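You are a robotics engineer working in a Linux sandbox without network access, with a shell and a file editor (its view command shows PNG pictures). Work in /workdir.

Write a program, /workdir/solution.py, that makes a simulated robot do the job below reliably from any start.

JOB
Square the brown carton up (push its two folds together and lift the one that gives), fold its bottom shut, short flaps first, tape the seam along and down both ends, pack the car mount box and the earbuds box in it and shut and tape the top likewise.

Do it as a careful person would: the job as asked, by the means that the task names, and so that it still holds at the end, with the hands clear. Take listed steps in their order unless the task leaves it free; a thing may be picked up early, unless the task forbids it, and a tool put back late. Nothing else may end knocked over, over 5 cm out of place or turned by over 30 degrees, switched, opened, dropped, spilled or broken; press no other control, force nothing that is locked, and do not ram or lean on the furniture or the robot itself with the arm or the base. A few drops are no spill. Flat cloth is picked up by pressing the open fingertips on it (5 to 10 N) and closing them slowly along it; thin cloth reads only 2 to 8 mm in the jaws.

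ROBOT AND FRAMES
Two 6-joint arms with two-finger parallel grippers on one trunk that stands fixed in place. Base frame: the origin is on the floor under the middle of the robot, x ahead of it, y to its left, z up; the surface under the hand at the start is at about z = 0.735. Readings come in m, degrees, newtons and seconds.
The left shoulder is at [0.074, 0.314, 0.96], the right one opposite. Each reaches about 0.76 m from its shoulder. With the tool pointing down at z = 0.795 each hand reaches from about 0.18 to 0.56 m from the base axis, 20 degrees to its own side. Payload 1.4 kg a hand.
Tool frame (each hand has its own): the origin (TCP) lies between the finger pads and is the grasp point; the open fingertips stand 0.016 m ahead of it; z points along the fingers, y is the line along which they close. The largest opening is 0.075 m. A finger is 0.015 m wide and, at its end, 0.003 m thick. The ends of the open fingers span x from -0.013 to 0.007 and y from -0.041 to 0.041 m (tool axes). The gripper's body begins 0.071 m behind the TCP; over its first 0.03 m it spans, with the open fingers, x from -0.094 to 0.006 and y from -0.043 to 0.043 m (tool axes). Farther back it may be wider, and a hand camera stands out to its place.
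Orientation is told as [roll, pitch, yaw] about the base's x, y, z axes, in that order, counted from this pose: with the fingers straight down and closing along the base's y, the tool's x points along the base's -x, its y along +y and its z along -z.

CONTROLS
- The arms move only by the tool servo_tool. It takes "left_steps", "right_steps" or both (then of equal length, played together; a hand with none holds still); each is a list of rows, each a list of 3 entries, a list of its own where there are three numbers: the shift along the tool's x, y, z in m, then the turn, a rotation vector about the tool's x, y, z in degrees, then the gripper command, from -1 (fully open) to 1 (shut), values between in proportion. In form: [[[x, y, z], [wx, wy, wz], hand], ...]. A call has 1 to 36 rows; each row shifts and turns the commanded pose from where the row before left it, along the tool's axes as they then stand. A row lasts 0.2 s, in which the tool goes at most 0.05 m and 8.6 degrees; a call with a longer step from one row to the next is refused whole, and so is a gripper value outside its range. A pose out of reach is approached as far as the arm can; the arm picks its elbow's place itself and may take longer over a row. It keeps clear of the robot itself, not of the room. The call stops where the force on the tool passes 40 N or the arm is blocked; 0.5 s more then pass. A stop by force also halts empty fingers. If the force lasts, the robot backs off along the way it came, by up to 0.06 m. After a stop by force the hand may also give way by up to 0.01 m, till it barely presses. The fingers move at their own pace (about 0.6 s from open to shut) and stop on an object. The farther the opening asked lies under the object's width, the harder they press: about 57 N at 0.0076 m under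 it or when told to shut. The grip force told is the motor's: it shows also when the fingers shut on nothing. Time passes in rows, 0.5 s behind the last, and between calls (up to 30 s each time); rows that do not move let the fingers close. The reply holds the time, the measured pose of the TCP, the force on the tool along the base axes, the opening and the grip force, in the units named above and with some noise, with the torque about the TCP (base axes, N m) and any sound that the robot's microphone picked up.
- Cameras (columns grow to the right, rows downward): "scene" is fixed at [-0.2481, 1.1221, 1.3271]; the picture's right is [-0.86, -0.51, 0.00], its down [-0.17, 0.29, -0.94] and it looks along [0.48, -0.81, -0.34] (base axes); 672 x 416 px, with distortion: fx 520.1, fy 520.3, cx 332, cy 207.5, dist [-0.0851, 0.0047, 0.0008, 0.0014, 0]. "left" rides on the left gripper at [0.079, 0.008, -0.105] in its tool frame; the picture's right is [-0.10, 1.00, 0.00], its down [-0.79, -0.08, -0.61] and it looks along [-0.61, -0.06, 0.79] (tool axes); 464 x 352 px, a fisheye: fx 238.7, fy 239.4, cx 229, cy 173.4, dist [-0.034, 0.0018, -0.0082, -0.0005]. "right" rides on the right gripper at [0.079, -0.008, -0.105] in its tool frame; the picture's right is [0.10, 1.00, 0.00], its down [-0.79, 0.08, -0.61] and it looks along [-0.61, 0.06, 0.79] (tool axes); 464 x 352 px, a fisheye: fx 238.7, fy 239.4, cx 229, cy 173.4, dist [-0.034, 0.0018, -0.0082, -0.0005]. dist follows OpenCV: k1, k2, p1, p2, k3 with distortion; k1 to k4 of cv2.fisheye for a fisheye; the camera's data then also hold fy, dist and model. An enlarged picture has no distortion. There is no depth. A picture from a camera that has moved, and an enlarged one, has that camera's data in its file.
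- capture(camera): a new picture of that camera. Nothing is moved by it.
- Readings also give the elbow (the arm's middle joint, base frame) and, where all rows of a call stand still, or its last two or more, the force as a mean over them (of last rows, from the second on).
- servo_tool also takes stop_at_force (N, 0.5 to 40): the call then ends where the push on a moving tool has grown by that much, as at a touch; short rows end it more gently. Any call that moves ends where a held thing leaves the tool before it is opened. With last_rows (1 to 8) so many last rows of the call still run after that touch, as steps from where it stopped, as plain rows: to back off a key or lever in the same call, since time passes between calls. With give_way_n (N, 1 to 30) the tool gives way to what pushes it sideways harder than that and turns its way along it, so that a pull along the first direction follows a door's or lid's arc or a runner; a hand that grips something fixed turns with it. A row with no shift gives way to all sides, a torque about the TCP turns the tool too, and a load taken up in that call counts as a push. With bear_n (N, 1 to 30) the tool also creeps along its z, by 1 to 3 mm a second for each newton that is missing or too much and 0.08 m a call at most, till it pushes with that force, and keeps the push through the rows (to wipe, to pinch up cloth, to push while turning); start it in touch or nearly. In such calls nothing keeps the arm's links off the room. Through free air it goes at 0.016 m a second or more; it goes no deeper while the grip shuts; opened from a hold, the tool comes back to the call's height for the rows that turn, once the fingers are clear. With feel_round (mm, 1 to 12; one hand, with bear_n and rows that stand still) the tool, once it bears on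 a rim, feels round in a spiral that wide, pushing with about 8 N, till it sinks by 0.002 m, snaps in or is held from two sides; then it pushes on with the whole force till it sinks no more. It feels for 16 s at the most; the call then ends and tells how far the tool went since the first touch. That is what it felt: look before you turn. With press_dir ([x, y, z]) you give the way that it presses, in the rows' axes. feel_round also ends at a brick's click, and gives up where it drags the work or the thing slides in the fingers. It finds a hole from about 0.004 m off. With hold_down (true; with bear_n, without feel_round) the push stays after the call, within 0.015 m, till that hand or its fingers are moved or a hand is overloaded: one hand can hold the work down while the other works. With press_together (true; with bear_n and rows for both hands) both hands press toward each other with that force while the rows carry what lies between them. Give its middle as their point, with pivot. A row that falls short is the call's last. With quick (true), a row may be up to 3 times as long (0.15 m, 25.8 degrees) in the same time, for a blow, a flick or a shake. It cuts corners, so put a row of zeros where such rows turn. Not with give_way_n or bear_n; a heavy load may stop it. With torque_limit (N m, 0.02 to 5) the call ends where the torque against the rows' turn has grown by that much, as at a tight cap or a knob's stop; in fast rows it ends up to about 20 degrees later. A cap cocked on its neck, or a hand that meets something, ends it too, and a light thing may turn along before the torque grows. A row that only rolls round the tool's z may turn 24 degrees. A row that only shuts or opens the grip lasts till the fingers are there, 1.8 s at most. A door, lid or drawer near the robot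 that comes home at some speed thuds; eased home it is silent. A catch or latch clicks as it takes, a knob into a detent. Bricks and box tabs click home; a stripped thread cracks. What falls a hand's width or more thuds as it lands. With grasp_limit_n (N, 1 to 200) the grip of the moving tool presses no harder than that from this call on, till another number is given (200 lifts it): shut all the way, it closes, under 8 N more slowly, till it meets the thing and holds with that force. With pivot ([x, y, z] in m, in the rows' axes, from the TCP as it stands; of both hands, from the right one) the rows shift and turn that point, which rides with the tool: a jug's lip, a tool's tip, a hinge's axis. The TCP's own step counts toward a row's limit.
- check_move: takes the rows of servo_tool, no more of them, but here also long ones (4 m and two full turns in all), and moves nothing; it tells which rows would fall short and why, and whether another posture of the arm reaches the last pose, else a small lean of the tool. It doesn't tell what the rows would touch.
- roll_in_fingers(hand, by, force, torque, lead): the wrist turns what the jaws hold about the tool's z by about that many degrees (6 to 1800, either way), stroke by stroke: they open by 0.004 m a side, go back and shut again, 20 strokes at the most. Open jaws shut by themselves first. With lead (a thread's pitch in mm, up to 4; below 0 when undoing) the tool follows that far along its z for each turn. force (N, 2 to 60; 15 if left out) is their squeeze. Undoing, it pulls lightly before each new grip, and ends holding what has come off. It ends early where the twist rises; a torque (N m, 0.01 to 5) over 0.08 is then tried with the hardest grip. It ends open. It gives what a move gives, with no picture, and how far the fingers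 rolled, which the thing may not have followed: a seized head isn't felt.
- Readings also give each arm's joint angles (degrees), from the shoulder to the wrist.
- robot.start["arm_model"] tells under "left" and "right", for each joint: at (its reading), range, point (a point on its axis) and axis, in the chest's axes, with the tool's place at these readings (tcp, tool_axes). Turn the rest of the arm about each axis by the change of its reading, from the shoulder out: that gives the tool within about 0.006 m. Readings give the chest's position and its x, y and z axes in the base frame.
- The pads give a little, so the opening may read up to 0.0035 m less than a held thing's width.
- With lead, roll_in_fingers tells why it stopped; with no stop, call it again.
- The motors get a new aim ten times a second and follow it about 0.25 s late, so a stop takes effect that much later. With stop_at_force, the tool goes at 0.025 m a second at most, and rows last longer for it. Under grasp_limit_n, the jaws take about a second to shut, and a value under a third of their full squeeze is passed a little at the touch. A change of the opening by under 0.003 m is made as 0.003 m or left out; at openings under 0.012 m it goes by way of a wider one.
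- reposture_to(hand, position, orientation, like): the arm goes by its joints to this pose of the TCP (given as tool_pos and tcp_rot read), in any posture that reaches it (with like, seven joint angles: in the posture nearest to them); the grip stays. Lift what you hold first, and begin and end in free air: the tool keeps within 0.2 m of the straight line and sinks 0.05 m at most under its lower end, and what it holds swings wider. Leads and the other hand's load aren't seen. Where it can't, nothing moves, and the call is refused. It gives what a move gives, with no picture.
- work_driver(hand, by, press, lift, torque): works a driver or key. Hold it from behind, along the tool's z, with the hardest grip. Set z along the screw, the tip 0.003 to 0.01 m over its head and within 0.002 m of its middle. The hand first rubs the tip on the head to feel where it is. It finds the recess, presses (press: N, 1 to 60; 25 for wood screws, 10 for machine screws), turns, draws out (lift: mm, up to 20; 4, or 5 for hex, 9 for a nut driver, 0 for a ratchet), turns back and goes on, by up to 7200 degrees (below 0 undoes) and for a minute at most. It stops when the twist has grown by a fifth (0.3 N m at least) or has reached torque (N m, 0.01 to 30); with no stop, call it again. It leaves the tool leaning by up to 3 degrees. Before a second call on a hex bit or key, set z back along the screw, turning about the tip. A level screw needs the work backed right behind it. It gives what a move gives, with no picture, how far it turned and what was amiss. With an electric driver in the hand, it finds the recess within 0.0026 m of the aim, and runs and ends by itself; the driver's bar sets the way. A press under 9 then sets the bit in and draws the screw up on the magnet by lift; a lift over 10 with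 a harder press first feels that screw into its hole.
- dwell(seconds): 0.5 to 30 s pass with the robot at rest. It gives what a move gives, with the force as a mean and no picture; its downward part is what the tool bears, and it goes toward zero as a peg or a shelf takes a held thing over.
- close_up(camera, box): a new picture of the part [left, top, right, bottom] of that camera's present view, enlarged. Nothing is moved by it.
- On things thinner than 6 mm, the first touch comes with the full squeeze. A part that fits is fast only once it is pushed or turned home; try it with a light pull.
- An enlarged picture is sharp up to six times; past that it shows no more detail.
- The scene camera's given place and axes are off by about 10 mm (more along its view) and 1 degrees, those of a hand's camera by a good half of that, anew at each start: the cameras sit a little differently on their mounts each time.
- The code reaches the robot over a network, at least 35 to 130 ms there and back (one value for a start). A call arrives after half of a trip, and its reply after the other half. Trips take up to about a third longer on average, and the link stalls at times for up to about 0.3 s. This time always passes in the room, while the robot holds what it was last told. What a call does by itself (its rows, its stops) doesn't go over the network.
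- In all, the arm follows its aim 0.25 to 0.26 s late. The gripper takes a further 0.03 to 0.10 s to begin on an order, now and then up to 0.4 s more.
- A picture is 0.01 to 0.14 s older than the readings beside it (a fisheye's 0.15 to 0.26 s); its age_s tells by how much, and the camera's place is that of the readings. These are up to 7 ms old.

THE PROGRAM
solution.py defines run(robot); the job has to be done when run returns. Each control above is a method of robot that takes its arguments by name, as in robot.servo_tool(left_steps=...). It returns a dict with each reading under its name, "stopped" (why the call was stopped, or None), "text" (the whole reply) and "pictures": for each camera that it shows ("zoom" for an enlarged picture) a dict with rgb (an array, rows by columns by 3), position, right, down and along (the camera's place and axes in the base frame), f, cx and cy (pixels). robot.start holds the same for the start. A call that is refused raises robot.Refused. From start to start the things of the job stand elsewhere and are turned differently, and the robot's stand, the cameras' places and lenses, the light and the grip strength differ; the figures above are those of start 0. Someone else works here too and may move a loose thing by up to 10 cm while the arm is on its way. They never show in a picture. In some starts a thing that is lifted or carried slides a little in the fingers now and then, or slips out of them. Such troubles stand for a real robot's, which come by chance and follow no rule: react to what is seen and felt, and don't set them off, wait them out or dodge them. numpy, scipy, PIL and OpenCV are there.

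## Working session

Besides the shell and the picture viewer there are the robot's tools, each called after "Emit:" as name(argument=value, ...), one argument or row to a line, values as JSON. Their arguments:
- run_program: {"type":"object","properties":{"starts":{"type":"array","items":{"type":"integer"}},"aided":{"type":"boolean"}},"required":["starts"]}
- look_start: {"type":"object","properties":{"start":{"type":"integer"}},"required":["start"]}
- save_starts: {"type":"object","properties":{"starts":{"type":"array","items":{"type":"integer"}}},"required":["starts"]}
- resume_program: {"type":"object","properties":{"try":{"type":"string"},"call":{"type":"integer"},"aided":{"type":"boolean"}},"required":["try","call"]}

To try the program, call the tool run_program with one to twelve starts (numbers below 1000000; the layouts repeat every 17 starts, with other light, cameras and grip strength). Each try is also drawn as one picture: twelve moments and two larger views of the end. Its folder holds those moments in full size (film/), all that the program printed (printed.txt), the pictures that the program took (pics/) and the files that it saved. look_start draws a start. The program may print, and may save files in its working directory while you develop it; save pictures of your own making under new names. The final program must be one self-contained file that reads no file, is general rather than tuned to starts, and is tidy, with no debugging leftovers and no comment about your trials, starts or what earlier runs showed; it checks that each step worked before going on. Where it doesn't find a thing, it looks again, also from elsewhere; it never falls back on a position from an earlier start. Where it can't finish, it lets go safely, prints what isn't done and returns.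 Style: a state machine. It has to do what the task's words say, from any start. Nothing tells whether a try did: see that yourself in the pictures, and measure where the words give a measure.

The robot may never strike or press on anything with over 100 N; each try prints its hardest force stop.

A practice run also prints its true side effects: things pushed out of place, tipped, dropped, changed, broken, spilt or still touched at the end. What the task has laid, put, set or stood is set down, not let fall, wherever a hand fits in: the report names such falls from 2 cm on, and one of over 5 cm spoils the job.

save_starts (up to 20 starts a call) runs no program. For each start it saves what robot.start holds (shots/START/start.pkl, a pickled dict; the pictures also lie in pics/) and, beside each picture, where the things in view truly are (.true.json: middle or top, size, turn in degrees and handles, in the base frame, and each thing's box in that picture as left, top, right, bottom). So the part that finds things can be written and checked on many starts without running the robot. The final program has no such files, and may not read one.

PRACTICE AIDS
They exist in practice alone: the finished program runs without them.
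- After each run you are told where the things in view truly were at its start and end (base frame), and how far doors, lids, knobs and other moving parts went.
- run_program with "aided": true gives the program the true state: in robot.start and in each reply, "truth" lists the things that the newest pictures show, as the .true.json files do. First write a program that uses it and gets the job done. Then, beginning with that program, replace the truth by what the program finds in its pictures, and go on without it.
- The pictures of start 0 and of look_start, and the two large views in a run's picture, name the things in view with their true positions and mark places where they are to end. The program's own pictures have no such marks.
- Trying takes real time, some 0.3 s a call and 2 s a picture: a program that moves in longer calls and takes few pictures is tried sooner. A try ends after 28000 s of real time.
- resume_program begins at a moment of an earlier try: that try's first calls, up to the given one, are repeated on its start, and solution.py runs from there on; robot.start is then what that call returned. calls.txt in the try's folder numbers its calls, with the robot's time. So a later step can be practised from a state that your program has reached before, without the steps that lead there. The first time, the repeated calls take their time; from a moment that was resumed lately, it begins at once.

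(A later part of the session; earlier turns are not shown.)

```bash
cd /workdir; ls; ls p src mock runs; wc -l p/*.py mock/*.py
```

```text
__pycache__
mk.sh
mock
mont.py
p
pics
runs
shots
solution.py
src
start0
v
mock:
bot.py
model.py
run.py
run2.py

p:
00_base.py
10_arm.py
20_see.py
30_eyes.py
35_carton.py
40_job.py
dev.py

runs:
002_start13
003_start0
004_start15
004_start16
005_start0
006_start0
007_start0
008_start0
009_start0
010_start0
011_start0
012_start0
013_start0
014_start0
015_start0
016_start0
017_start0
018_start0
019_start0
020_start0
021_start0
022_start0
023_start0
024_start0
025_start0
026_start0
027_start0
028_start0
029_start0
030_start0
031_start0
032_start0
033_start0
034_start0
035_start0
036_start1
036_start2
036_start3
036_start4
037_start0
038_start0
039_start0
040_start0
041_start0
042_start0
043_start0
044_start0
045_start0
045_start1
045_start10
045_start3
045_start5
045_start7
046_start0
047_start0
048_start0

src:
c1.py
c2.py
c3.py
c4.py
c5.py
c6.py
c7.py
e1.py
e10.py
e11.py
e12.py
e13.py
e14.py
e15.py
e16.py
e17.py
e18.py
e19.py
e2.py
e20.py
e21.py
e22.py
e23.py
e24.py
e25.py
e26.py
e27.py
e28.py
e29.py
e3.py
e30.py
e31.py
e4.py
e5.py
e6.py
e7.py
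e8.py
e9.py
fit2.py
fitk.py
lay.py
s10.py
s2.py
s3.py
s4.py
s5.py
s6.py
s7.py
s8.py
s9.py
search.py
t1.py
tape0.py
tape1.py
vt.py
x_lib.py
   77 p/00_base.py
  236 p/10_arm.py
  269 p/20_see.py
  167 p/30_eyes.py
   49 p/35_carton.py
  608 p/40_job.py
   87 p/dev.py
  124 mock/bot.py
  115 mock/model.py
    7 mock/run.py
   12 mock/run2.py
 1751 total
```

```bash
cd /workdir; cat p/00_base.py p/10_arm.py
```

```text
"""Squares a flat carton up, tapes its bottom, packs two boxes in it and tapes its top."""
import itertools
from collections import namedtuple

import cv2
import numpy as np
from scipy import ndimage, optimize
from scipy.spatial.transform import Rotation


# ---------------------------------------------------------------- geometry (m, degrees)

def vec(*values):
    return np.array(values, float)


X, Y, UP, ZERO = vec(1, 0, 0), vec(0, 1, 0), vec(0, 0, 1), vec(0, 0, 0)
TOOL_DOWN = np.diag([-1.0, 1.0, -1.0])


def sin(angle):
    return np.sin(np.radians(angle))


def cos(angle):
    return np.cos(np.radians(angle))


def atan2(y, x):
    return np.degrees(np.arctan2(y, x))


def wrap(angle, period=360):
    return (angle + period / 2) % period - period / 2


def norm(v):
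    return float(np.linalg.norm(v))


def unit(v):
    return np.asarray(v, float) / norm(v)


def cross(a, b):
    return vec(a[1] * b[2] - a[2] * b[1], a[2] * b[0] - a[0] * b[2], a[0] * b[1] - a[1] * b[0])


def level(v):
    return v * vec(1, 1, 0)


def heading(angle):
    return vec(cos(angle), sin(angle), 0)


def turn(rotvec):
    return cv2.Rodrigues(np.radians(np.asarray(rotvec, float)))[0]


def rotvec(R):
    return np.degrees(Rotation.from_matrix(R).as_rotvec())


def rpy(roll, pitch, yaw):
    return turn(UP * yaw) @ turn(Y * pitch) @ turn(X * roll) @ TOOL_DOWN


def angles(R):
    return Rotation.from_matrix(R @ TOOL_DOWN).as_euler('xyz', degrees=True)


def frame(z, x=None, y=None):
    """Axes with the given z, and x or y as near as can be to the one given."""
    z = unit(z)
    x = unit(x - z * (x @ z)) if y is None else unit(cross(y, z))
    return np.stack([x, cross(z, x), z], 1)


# ---------------------------------------------------------------- the arms

JOINT_LOW, JOINT_HIGH = vec(-148, -88, 24, -88, 2, -118), vec(173, 118, 175, 88, 178, 118)
STIFFNESS = vec(80, 80, 80, 10, 10, 10)          # N m / rad
DEAD_BAND = vec(.25, .55, .6, .55, .53, .4)     # degrees of command that friction swallows
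LOAD_FRICTION = 0.05                             # and this share of the load's deflection
DROOP = vec(0, .28, .05, -.1, 0, 0)
TIP = vec(0, 0, .016)
OPEN, SHUT = -1.0, 1.0
HAND = vec((-.094, -.068, -.06), (-.094, .068, -.06), (.006, -.043, -.07), (.006, .043, -.07),
           (.103, -.022, -.1), (.103, .022, -.1), (.103, 0, -.132), (-.075, 0, -.2), (-.013, 0, -.2))

# A place for the point `at` of the tool, which pushes on the world with `push` when it is there.
Goal = namedtuple('Goal', 'p R grip push at', defaults=(None, ZERO, TIP))


def raised(goal, height):
    return goal._replace(p=goal.p + UP * height, push=ZERO)


class Trouble(Exception):
    """A step did not come out as it should."""


def gap(width):
    """The gripper command for an opening."""
    return float(np.clip(1 - 2 * width / .075, OPEN, SHUT))


class Arm:
    """One soft arm. It plans in true joint angles and adds what load, push and friction take."""

    def __init__(self, name, reply):
        self.name = name
        self.side = 1.0 if name == 'left' else -1.0
        self.shoulder = vec(.06, .3 * self.side, .96)
        self.offset = np.zeros(6)       # true joint angles less those read
        self.shift = ZERO               # the shoulder's true place less the one told
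        self.trim = np.zeros(6)
        self.lag = np.zeros(6)
        self.weight, self.weight_at = 0.0, ZERO
        self.grip = OPEN
        self.read(reply)
        self.resync()

    def chain(self, q):
        """The TCP's pose, and a point on each joint's axis and that axis."""
        links = ((-self.side * UP, 0, vec(.02, 0, 0)), (Y, 0, vec(0, 0, .264)),
                 (Y, -90, vec(.245, 0, .06)), (Y, -90, vec(0, 0, -.074)),
                 (self.side * X, -90, ZERO), (self.side * UP, 0, vec(-.044, 0, -.1663)))
        p, R, points, axes = self.shoulder + self.shift, np.eye(3), [], []
        for angle, (axis, zero, link) in zip(q, links):
            points.append(p)
            axes.append(R @ axis)
            R = R @ turn(axis * (angle + zero))
            p = p + R @ link
        return p, R @ TOOL_DOWN, np.array(points), np.array(axes)

    def fk(self, q):
        return self.chain(q)[:2]

    def ik(self, p, R):
        """Joint angles for a pose of the TCP, and the degrees left to the nearest limit."""
        wrist = p + R @ vec(-.044, 0, -.1663) - self.shoulder - self.shift
        azimuth = atan2(wrist[1], wrist[0])
        local = turn(-UP * azimuth) @ R
        pitch = atan2(-local[0, 2], -local[2, 2])
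        roll = np.degrees(np.arcsin(np.clip(local[1, 2], -1, 1)))
        rest = (turn(Y * pitch) @ turn(X * roll)).T @ local @ TOOL_DOWN
        out, up = np.hypot(*wrist[:2]) - .02 + .074 * sin(pitch), wrist[2] + .074 * cos(pitch)
        upper, fore = .264, np.hypot(.245, .06)
        stretch = (out ** 2 + up ** 2 - upper ** 2 - fore ** 2) / (2 * upper * fore)
        bend = np.degrees(np.arccos(np.clip(stretch, -1, 1)))
        q2 = atan2(out, up) - atan2(fore * sin(bend), upper + fore * cos(bend))
        q3 = bend + atan2(.06, .245)
        q = vec(-self.side * azimuth, q2, q3, wrap(pitch + 180 - q2 - q3), 90 + self.side * roll,
                self.side * atan2(rest[1, 0], rest[0, 0]))
        elbow = bend - 12 if stretch < 1 else -12 - 100 * (stretch - 1)
        return q, min((q - JOINT_LOW).min(), (JOINT_HIGH - q).min(), elbow)

    def joints(self, goal):
        return self.ik(goal.p - goal.R @ goal.at, goal.R)[0]

    def ease(self, *goals):
        """Degrees left to the joints' limits at the worst of the goals; less near the robot's stand."""
        margins = []
        for goal in goals:
            p = goal.p - goal.R @ goal.at
            x, _, z = np.maximum(p + HAND @ goal.R.T - (.15, 0, .87), 0).T
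            margins += [self.ik(p, goal.R)[1], np.hypot(x, z).min() * 600 - 10]
        return min(margins)

    def posture(self, q, grip=None):
        return Goal(*self.fk(np.array(q, float)), grip, at=ZERO)

    def pointing(self, p, grip=SHUT, push=ZERO, at=TIP):
        """A goal for a fingertip, with the hand leaning as it comes naturally so far from the shoulder."""
        x, y, _ = p - self.shoulder
        return Goal(p, rpy(0, -np.clip((np.hypot(x, y) - .26) * 135, 10, 50), atan2(y, x)), grip, push, at)

    def deflection(self, q, force, at):
        """Degrees by which each joint's command must lead for the point `at` to exert a force."""
        p, R, points, axes = self.chain(q)
        return np.degrees(np.cross(axes, p + R @ at - points) @ force / STIFFNESS)

    def told_joints(self, p, R):
        """The joint readings that go with a pose as the robot tells it."""
        return self.ik(p + self.shift, R)[0]

    def calibrate(self, offset, shift):
        self.q = self.q + offset - self.offset
        self.offset, self.shift = offset, shift

    def read(self, reply):
        self.read_pose = np.array(reply[self.name + '_tool_pos']), rpy(*reply[self.name + '_tcp_rot'])
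        self.read_joints = self.told_joints(*self.read_pose)
        self.opening = reply[self.name + '_opening']
        self.force = np.array(reply[self.name + '_wrist_force'])

    def pose(self, at=TIP):
        """Where the point `at` of the tool has got to, and the tool's axes."""
        p, R = self.fk(self.read_joints + self.offset)
        return p + R @ at, R

    def resync(self):
        """After a stop the robot's commanded pose is the measured one."""
        self.command = self.read_pose
        self.q = self.read_joints + self.offset
        self.lead = np.zeros(6)

    def row(self, q, lead, grip):
        """The servo row to the joint angles q, with `lead` more for a push."""
        self.lag = np.clip(self.lag + (q + lead - self.q - self.lead) / .4, -1, 1)
        self.q, self.lead, self.grip = q, lead, grip
        bent = lead + self.deflection(q, UP * self.weight, self.weight_at)
        aim = q - self.offset - DROOP + self.trim + bent
        band = DEAD_BAND + LOAD_FRICTION * abs(bent)
        band[1] += .9 * max(0, sin(q[1]))
        aim += self.lag * band
        p, R = self.fk(np.clip(aim, JOINT_LOW + 1.5, JOINT_HIGH - 1.5))
        p0, R0 = self.command
        shift, spin = R0.T @ (p - self.shift - p0), rotvec(R0.T @ R)
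        share = 1 / max(1, norm(shift) / .049, norm(spin) / 8.4)
        self.command = p0 + R0 @ shift * share, R0 @ turn(spin * share)
        return [(shift * share).tolist(), (spin * share).tolist(), float(grip)]

    def leg(self, q0, goal, shares, by_joints):
        """Joint angles along a straight line to the goal, in space or in the joints."""
        if by_joints:
            q1 = self.joints(goal)
            return [q0 + (q1 - q0) * s for s in shares]
        p, R = self.fk(q0)
        p, spin = p + R @ goal.at, rotvec(R.T @ goal.R)
        return [self.joints(goal._replace(p=p + (goal.p - p) * s, R=R @ turn(spin * s)))
                for s in shares]

    def duration(self, q0, lead0, goal, by_joints, speed):
        """Rows that a leg takes at a speed in m/s."""
        poses = [self.fk(q) for q in self.leg(q0, goal, np.linspace(0, 1, 5), by_joints)]
        far = sum(norm(b[0] + b[1] @ goal.at - a[0] - a[1] @ goal.at) for a, b in zip(poses, poses[1:]))
        tcp = sum(norm(b[0] - a[0]) for a, b in zip(poses, poses[1:]))
        spin = sum(norm(rotvec(a[1].T @ b[1])) for a, b in zip(poses, poses[1:]))
        lead = self.deflection(self.joints(goal), goal.push, goal.at)
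        return int(np.ceil(max(1, far / speed / .2, tcp / .04, spin / min(7.5, 3 + speed * 40),
                               abs(lead - lead0).max() / 3.5)))


class Body:
    """Both arms, moved together through lists of goals."""

    def __init__(self, robot):
        self.robot = robot
        self.left, self.right = self.arms = Arm('left', robot.start), Arm('right', robot.start)
        self.time, self.sounds = 0.0, ''

    def note(self, reply):
        self.time = reply.get('time_s', self.time)
        self.sounds += str(reply.get('heard', ''))
        for arm in self.arms:
            if arm.name + '_tool_pos' in reply:
                arm.read(reply)
        return reply

    def play(self, plans, **options):
        """Runs each arm's list of (joints, lead, grip) points."""
        for first in range(0, len(next(iter(plans.values()))), 36):
            rows = {arm.name + '_steps': [arm.row(*point) for point in plan[first:first + 36]]
                    for arm, plan in plans.items()}
            reply = self.note(self.robot.servo_tool(**rows, **options))
            short = [arm for arm in plans if reply['stopped'] or f'\n{arm.name} hand' in '\n' + reply['text']]
            for arm in short:
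                arm.resync()
            if short:
                raise Trouble(reply['stopped'] or 'a pose was out of reach')

    def anchor(self, arm):
        """In free air: makes the robot's commanded pose the one that is on record here."""
        p, R = arm.command
        q = arm.told_joints(p, R)
        self.note(self.robot.reposture_to(hand=arm.name, position=p.tolist(), orientation=angles(R).tolist(),
                                          like=np.insert(q, 2, 0).tolist()))

    def move(self, routes, speed=.15, by_joints=False, **options):
        """routes: for each arm a goal or a list of them; the arms pass their goals in step."""
        routes = {arm: [route] if isinstance(route, Goal) else route for arm, route in routes.items()}
        plans = {arm: [(arm.q, arm.lead, arm.grip)] for arm in routes}
        for k in range(max(map(len, routes.values()))):
            goals = {arm: route[min(k, len(route) - 1)] for arm, route in routes.items()}
            count = max(arm.duration(*plans[arm][-1][:2], goal, by_joints, speed)
                        for arm, goal in goals.items())
            shares = np.arange(1, count + 1) / count
            for arm, goal in goals.items():
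                q0, lead0, grip = plans[arm][-1]
                path = arm.leg(q0, goal, shares, by_joints)
                lead = arm.deflection(path[-1], goal.push, goal.at)
                grip = grip if goal.grip is None else goal.grip
                plans[arm] += [(q, lead0 + (lead - lead0) * s, grip) for q, s in zip(path, shares)]
        self.play({arm: plan[1:] for arm, plan in plans.items()}, **options)

    def fly(self, routes):
        self.move(routes, .25, by_joints=True)

    def settle(self, *arms):
        """In free air: takes out what is left between the planned and the reached angles."""
        for arm in arms:
            error = arm.q - arm.read_joints - arm.offset
            arm.trim = np.clip(arm.trim + .7 * error, -4, 4)
        self.play({arm: [(arm.q, arm.lead, arm.grip)] for arm in arms})

    def grip(self, arm, grip, rows=4, **options):
        self.play({arm: [(arm.q, arm.lead, grip)] * rows}, **options)

    def wait(self, seconds):
        self.note(self.robot.dwell(seconds=seconds))
```

```bash
cd /workdir; cat p/35_carton.py; sed -n 1,330p p/40_job.py
```

```text
# ---------------------------------------------------------------- what is known of the carton

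UNFOLDED, SHORT_IN, SPRUNG, FOLDED = (0, 0, 0, 0), (0, 97, 0, 97), (53, 97, 53, 97), (90, 97, 90, 97)
HALF_LENGTH, HALF_WIDTH = LENGTH / 2 + CARD, WIDTH / 2 + CARD


class Carton(namedtuple('Carton', 'x y yaw shear standing near far')):
    """Its yaw is that of the long walls, toward the right. The near opening faces up when the
    carton stands, and away from the robot when it lies; near and far hold their flaps' folds."""

    @property
    def centre(self):
        if self.standing:
            return vec(self.x, self.y, BOARD_TOP + HEIGHT / 2 + (FLAP if self.far == UNFOLDED else CARD))
        return vec(self.x, self.y, BOARD_TOP + CARD + WIDTH / 2 * sin(self.shear))

    @property
    def top(self):
        """The middle of the standing carton's upper opening."""
        return self.centre + UP * HEIGHT / 2

    @property
    def left(self):
        return -heading(self.yaw)

    @property
    def away(self):
        return cross(self.left, UP)

    def blocks(self):
        axes = turn(UP * self.yaw) @ turn(X * 90 * self.standing)
        return carton_blocks(self.centre, axes, self.shear, self.near, self.far)

    def leaning(self, arm, inward, forward=0):
        """Axes for a hand that leans in over its end of the carton, its camera outside."""
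        out = self.left * arm.side
        return turn(-self.left * forward) @ frame(-out * sin(inward) - UP * cos(inward), x=out)

    def on_flap(self, hinge, out, fold, radius, off):
        """A point `off` outside a flap at the upper opening, and the flap's outward normal."""
        normal = out * cos(fold) + UP * sin(fold)
        return self.top + hinge + radius * (UP * cos(fold) - out * sin(fold)) + off * normal, normal

    def fold_at(self, hinge, out, point):
        """The fold of a flap that passes through this point."""
        way = point - self.top - hinge
        return wrap(atan2(-way @ out, way[2]) - 60) + 60


# ---------------------------------------------------------------- the job

REST = (0, 5, 100, 70, 90, 0)
SURVEY = (((0, 5, 100, 70, 90, 0), (12, 15, 95, 39, 66, -70)),
          ((-15, -5, 141, 24, 53, -23), (37, -1, 106, 53, 109, 30)),
          ((2, 18, 93, 53, 44, -29), (7, -7, 141, 15, 52, -26)),
          ((14, 39, 50, 71, 45, 58), (-3, -7, 127, 62, 55, -91)),
          ((26, -5, 131, 22, 74, 22), (-10, 35, 89, 69, 49, 17)),
          ((35, -12, 123, 43, 61, -47), (0, 5, 100, 70, 90, 0)))
CAMERA = vec(.079, 0, -.105)
GUN = 'tape gun'
GUN_REST = vec(.36, -.53, 48)       # here the right hand can take the gun either way round
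ROLLER, ROLLER_RADIUS = vec(.2235, -.034, 0), .012
# For packing: how far behind its middle a box is gripped, the hand's pitch, and the box's offset in the carton.
PACKING = {'car mount box': (.03, 6, -.008), 'earbuds box': (.02, 0, -.01)}

# The pose of a held thing's own axes in the tool's.
Held = namedtuple('Held', 'name at axes')


class Job:
    """The state machine. Each state does one step, checks it, and names the state to come."""

    def __init__(self, robot):
        self.body = Body(robot)
        self.eyes = Eyes(self.body)
        self.left, self.right = self.arms = self.body.arms
        self.board = self.bench = self.carton = self.gun_home = None
        self.places = {}        # (x, y, yaw) of the boxes and the gun
        self.held = {arm: None for arm in self.arms}
        self.packed, self.ends_taped = [], 0

    # ------------------------------------------------------------ looking

    def viewpoint(self, arm, target, azimuth, steep, distance):
        way = heading(azimuth) * cos(steep) - UP * sin(steep)
        return Goal(target - way * distance, rpy(0, steep - 72, azimuth), OPEN, at=CAMERA)

    def find_carton(self, *stances, arms=None):
        """Looks for the carton as it was last known, or as one of the stances given."""
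        stances, arms = stances or [self.carton], arms or self.arms
        target = stances[0].centre + UP * .02
        best = 0, None
        for azimuth, steep, distance in ((60, 48, .38), (75, 56, .40), (50, 42, .42)):
            self.body.fly({arm: self.viewpoint(arm, target, -arm.side * azimuth, steep, distance) for arm in arms})
            self.views = [self.eyes.take(arm) for arm in arms]
            for stance in stances:
                x, quality = self.eyes.locate(self.views, lambda *x: Carton(*x, *stance[4:]).blocks(), stance[:4],
                                              [.01 if stance.shear < 5 else 8], (.12, .12, 40))
                best = max(best, (quality, Carton(*x, *stance[4:])), key=lambda found: found[0])
            if best[0] > .55:
                self.carton = best[1]
                return self.carton
        raise Trouble('the carton is not seen as it should stand')

    def floor(self, points):
        """The height of the board or the table under each point; nan off the table."""
        x, y, _ = ((np.atleast_2d(points) - vec(*self.board[:2], 0)) @ turn(UP * self.board[2])).T
        table = np.where((abs(x - .15) < .41) & (abs(y) < .58), BOARD_TOP - .006, np.nan)
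        return np.where((abs(x) < .23) & (abs(y) < .49), BOARD_TOP, table)

    def origin(self, name, place):
        """The middle of a box's foot, or of the gun's handle."""
        floor = np.nan_to_num(self.floor(vec(*place[:2], 0))[0], nan=BOARD_TOP)
        return vec(*place[:2], BOARD_TOP + .029 if name == GUN else floor)

    def spot(self, name, views, guess, spans):
        """The place of a box or the gun in these views, or None."""
        height = self.origin(name, guess)[2]

        def build(x, y, yaw):
            if name == GUN:
                return gun_blocks(vec(x, y, height), turn(UP * yaw))
            return box_blocks(name, x, y, yaw, height)

        place, quality = self.eyes.locate(views, build, guess, [], spans)
        return place if quality > .45 else None

    def search(self, arm, name):
        """Looks for a box or the gun all over this arm's side of the table."""
        views = []
        for q in (REST, (-35, 0, 110, 55, 90, 0), (35, 0, 110, 55, 90, 0), (0, -15, 130, 25, 90, 0)):
            self.body.fly({arm: arm.posture(q, OPEN)})
            views.append(self.eyes.take(arm))
            place = self.spot(name, views, (.42, .3 * arm.side, 0), (.26, .4, 175 if name == GUN else 85))
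            if place is not None:
                return place
        raise Trouble(f'the {name} is not found')

    # ------------------------------------------------------------ picking and placing

    def pick(self, arm, name, holds, width, force):
        """Takes a thing by the easiest of holds(place), looking at it again as the hand comes down."""
        heights = [.11, .055]
        for _ in range(8):
            if self.places.get(name) is None:
                self.places[name] = self.search(arm, name)
            place = self.places[name]
            hold = max(holds(place), key=lambda goal: arm.ease(goal, raised(goal, .11)))
            if not heights:
                break
            self.body.move({arm: raised(hold, heights[0])}, .25, by_joints=len(heights) > 1)
            seen = self.places[name] = self.spot(name, [self.eyes.take(arm)], place, (.12, .12, 40))
            if seen is not None and (abs(seen - place) < (.015, .015, 10)).all():
                heights.pop(0)
            elif len(heights) < 2:
                heights = [.11, .055]
                self.body.move({arm: raised(hold, .11)})
        else:
            raise Trouble(f'the {name} does not stay where it is seen')
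        self.body.move({arm: raised(hold, .025)}, .1)
        self.body.settle(arm)
        self.body.move({arm: hold}, .06)
        self.body.grip(arm, SHUT, 6, grasp_limit_n=force)
        if abs(arm.opening - width) > .007:
            self.body.grip(arm, OPEN, grasp_limit_n=200)
            self.body.move({arm: raised(hold, .11)})
            raise Trouble(f'the {name} was missed')
        p, R = arm.pose(ZERO)
        way = heading(place[2])
        axes = frame(UP - R[:, 1] * R[2, 1], x=way - R[:, 1] * (R[:, 1] @ way))
        self.held[arm] = Held(name, R.T @ (self.origin(name, place) - p) * vec(1, 0, 1), R.T @ axes)
        self.weigh(arm)

    def weigh(self, arm):
        held = self.held[arm]
        weight, centre = {GUN: (4.1, vec(.12, .01, 0)), 'car mount box': (1.5, ZERO),
                          'earbuds box': (.6, ZERO)}[held.name] if held else (0, ZERO)
        arm.weight, arm.weight_at = weight, held.at + held.axes @ centre if held else ZERO

    def carried(self, arm, p, axes, push=ZERO, at=ZERO):
        """The goal that brings the point `at` of the held thing to p, and its axes to `axes`."""
        held = self.held[arm]
        return Goal(p, axes @ held.axes.T, SHUT, push, held.at + held.axes @ at)

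    def resting(self, arm, place):
        return self.carried(arm, self.origin(self.held[arm].name, place), turn(UP * place[2]))

    def let_go(self, arm, goal):
        """Lowers what is held the last bit, till it stands, and opens the hand."""
        self.body.move({arm: raised(goal, .02)}, .1)
        self.body.settle(arm)
        self.body.move({arm: goal}, .04)
        self.held[arm] = None
        self.weigh(arm)
        self.body.move({arm: goal._replace(push=-UP * 1.5)}, .04)
        self.body.grip(arm, OPEN, grasp_limit_n=200)

    def put(self, arm, place):
        name, goal = self.held[arm].name, self.resting(arm, place)
        self.body.move({arm: raised(goal, .07)}, .15)
        self.let_go(arm, goal)
        self.places[name] = np.array(place)
        self.body.move({arm: raised(goal, .11)._replace(grip=OPEN)})

    def shift(self, arm, place):
        """Moves what was just picked to another place on the table."""
        p, R = arm.pose()
        self.body.move({arm: Goal(p + UP * .07, R)})
        self.put(arm, place)

    def box_holds(self, name, place, back, pitches):
        p = self.origin(name, place) + UP * (BOXES[name][1][2] - .016)
        return [Goal(p - heading(yaw) * back, rpy(0, pitch, yaw), OPEN)
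                for yaw in (place[2], place[2] + 180) for pitch in pitches]

    def gun_holds(self, place, nose, leans):
        """Grips of the handle with the gun's nose toward the tool's x (1) or away from it (-1)."""
        axes = turn(UP * place[2])
        p = self.origin(GUN, place) + axes @ vec(.03, 0, 0)
        return [Goal(p, axes @ np.diag([nose, -nose, -1]) @ turn(Y * lean * nose), OPEN, at=ZERO) for lean in leans]

    def pick_gun(self, nose, leans):
        self.pick(self.right, GUN, lambda place: self.gun_holds(place, nose, leans), .023, 200)

    def rest(self, *arms):
        self.body.fly({arm: arm.posture(REST) for arm in arms})

    # ------------------------------------------------------------ states: making room

    def survey(self):
        views = []
        for pair in SURVEY:
            self.body.fly({arm: arm.posture(q, OPEN) for arm, q in zip(self.arms, pair)})
            views += [self.eyes.take(arm) for arm in self.arms]
        flat, self.board, quality = self.eyes.calibrate(views)
        if quality < .5:
            raise Trouble('the flat carton and the board are not seen clearly')
        self.carton = Carton(*flat, 2.0, False, UNFOLDED, UNFOLDED)
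        self.bench = vec(.435, np.clip(self.board[1], -.135, -.085) + .11, 0)
        for name in BOXES:
            self.places[name] = self.spot(name, views[0::2], (.42, .17, 0), (.25, .3, 85))
        self.places[GUN] = self.spot(GUN, views[1::2], (.38, -.56, 10), (.2, .27, 60))
        return 'make_room'

    def outline(self, name, place, margin):
        corners = grid(ZERO, np.r_[BOXES[name][1][:2] / 2 + margin, 0], np.r_[BOXES[name][1][:2] / 2 + margin, 1])
        return moved(corners, np.array([place]))[0]

    def in_the_way(self, name, place, margin=0):
        x, y, _ = (self.outline(name, place, margin) - self.bench).T
        return (((abs(x) < .16) & (y < .2)) | ((abs(x + .02) < .085) & (y < .33))).any()

    def parking_places(self, name):
        """Level, free places out of the way from which a box can be packed, the nearest first."""
        places = grid((.4, .27, 0), (.2, .21, 75), (.02, .02, 30))
        for place in sorted(places, key=lambda place: norm((place - self.places[name])[:2])):
            if (np.ptp(self.floor(self.outline(name, place, .008))) == 0 and not self.in_the_way(name, place, .01)
                    and all(norm((place - self.places[other])[:2]) > .125 for other in BOXES if other != name)
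                    and self.packable(name, place) > 8):
                yield place

    def packable(self, name, place):
        back, pitch, _ = PACKING[name]
        return max(self.left.ease(hold, raised(hold, .11)) for hold in self.box_holds(name, place, back, [pitch]))

    def make_room(self):
        """Moves the boxes aside where they would be hit, or could not be taken as packing needs."""
        arm = self.left
        for name in BOXES:
            if self.places[name] is None:
                self.places[name] = self.search(arm, name)
        for name in BOXES:
            if self.in_the_way(name, self.places[name]) or self.packable(name, self.places[name]) < 4:
                self.pick(arm, name, lambda place: self.box_holds(name, place, 0, (15, 0, -15, -30)), .054, 30)
                for place in self.parking_places(name):
                    ways = [place + (0, 0, 180 * k) for k in (0, 1)]
                    ease = [arm.ease(self.resting(arm, way), raised(self.resting(arm, way), .11)) for way in ways]
                    if max(ease) > 6:
                        self.shift(arm, ways[np.argmax(ease)])
                        break
                else:
                    raise Trouble(f'there is no room for the {name}')
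        return 'place_flat'

    def place_flat(self):
        """Two fingertips press on the flat carton and slide it to where both hands reach it well."""
        for _ in range(7):
            flat = self.find_carton()
            step = vec(self.bench[0], self.bench[1] - .11, -90) - flat[:3]
            if (abs(step) < (.015, .02, 6)).all():
                return 'square'
            step *= min(1, 45 / (abs(step[2]) + 1), .15 / norm(step[:2]))
            way = heading(90 - step[2] / 2)
            radius = 1 / max(abs(way @ flat.left) / .165, abs(way @ flat.away) / .1, 1 / .145)

            def finger(arm, share, force):
                p = flat.centre + vec(*step[:2], 0) * share + turn(UP * step[2] * share) @ way * radius * arm.side
                return arm.pointing(p + UP * .006, push=-UP * force)

            self.body.fly({arm: raised(finger(arm, 0, 0), .06) for arm in self.arms})
            self.body.move({arm: [finger(arm, 0, 0), finger(arm, 0, 5)] for arm in self.arms}, .1)
            self.body.move({arm: [finger(arm, share, 5) for share in (.25, .5, .75, 1, 1)] for arm in self.arms}, .07)
            self.body.move({arm: [finger(arm, 1, force) for force in (4, 3, 2, 1, 0)] + [raised(finger(arm, 1, 0), .06)]
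                            for arm in self.arms})
            self.carton = Carton(*(step + flat[:3]), *flat[3:])
        raise Trouble('the flat carton does not slide into place')

    # ------------------------------------------------------------ states: squaring up

    def square(self):
        """Pushes the two folds together and lifts the right one, then pushes the right wall upright."""
        flat, left, right = self.carton, self.left, self.right
        u, yaw = flat.left, flat.yaw + 90

        def finger(arm, inward, height, roll):
            return Goal(level(flat.centre + u * arm.side * (.187 - inward)) + UP * (BOARD_TOP + height),
                        rpy(roll, 0, yaw), SHUT)

        self.body.fly({left: finger(left, -.025, .08, -35), right: finger(right, -.025, .08, 22)})
        self.body.move({left: [finger(left, -.025, h, -35) for h in (.02, -.01)],
                        right: [finger(right, -.025, h, 22) for h in (.02, -.01)]}, .1)
        self.body.move({left: [finger(left, d, -.01, -35) for d in (.015, .025)],
                        right: [finger(right, .02, -.008, 22), finger(right, .05, .035, 22)]}, .05)
        for k in range(1, 12):
            self.body.move({left: finger(left, .025 + .006 * k, -.01, -35),
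                            right: finger(right, .05 + .015 * k, .035 + .008 * k, 22)}, .04)
            if norm(left.pose()[0] - right.pose()[0]) < .35:
                break
        else:
            raise Trouble('the carton does not open')
        stop = level(left.pose()[0]) + UP * (BOARD_TOP - .008)
        hinge = level(stop - u * .227) + UP * (BOARD_TOP + .002)

        def wall(angle):
            return Goal(hinge + .13 * (UP * sin(angle) - u * cos(angle)) - u * .002, rpy(30, -5, yaw), SHUT)

        self.body.move({left: [Goal(stop - u * .005, rpy(roll, 0, yaw)) for roll in (-35, -45, -55)],
                        right: [wall(angle) for angle in (85, 100, 115)]}, .075)
        self.body.move({right: [wall(100), wall(85)._replace(p=wall(85).p - u * .04)]})
        self.body.move({left: Goal(stop + u * .08 + UP * .14, rpy(-40, -10, yaw)),
                        right: raised(wall(80), .11)})
        x, y, _ = hinge + u * .112
        self.carton = flat._replace(x=x, y=y, shear=85)
        return 'ease_creases'

    def ease_creases(self):
        """Leans the walls far over for a while, so that they spring back to square."""
        carton = self.find_carton(self.carton, self.carton._replace(shear=65))
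        u, arm = carton.left, self.right
        floor = carton.centre - WIDTH / 2 * (UP * sin(carton.shear) - u * cos(carton.shear))

        def finger(angle, force, lift=0):
            p = floor - u * (.03 + WIDTH * cos(angle)) + UP * (WIDTH * sin(angle) + CARD + lift)
            return Goal(p, rpy(15, -12, carton.yaw + 90), SHUT, -UP * force)

        self.body.fly({self.left: self.left.posture(REST), arm: finger(carton.shear, 0, .05)})
        self.body.move({arm: [finger(carton.shear, 0), finger(carton.shear, 4), finger(100, 4.5),
                              finger(117, 4.5), finger(137, 6)]}, .06)
        self.body.wait(15)
        self.body.move({arm: [finger(115, 1.5), finger(100, 0), finger(90, 0, .015)]}, .04)
        self.body.move({arm: finger(90, 0, .07)})
        x, y, _ = floor
        carton = self.find_carton(carton._replace(x=x, y=y, shear=90))
        if carton.shear < 85:
            raise Trouble('the carton does not stay square')
        return 'tip_up'

    def tip_up(self):
        """Pinches the upper bottom flap and stands the carton on its top flaps."""
        carton, arm = self.carton, self.right
        foot = self.bench[0] - .075

        def pinch(tilt, edge, bend, lift, grip, swing=40):
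            """`edge` is where the far flaps' lower edge stands."""
            axes = turn(UP * (carton.yaw + 90) * (1 - tilt / 90)) @ turn(Y * tilt)
            y = carton.y if tilt < 46 else self.bench[1] - .055
            centre = vec(edge, y, BOARD_TOP + lift) + turn(Y * tilt) @ vec(-.127, 0, .078)
```

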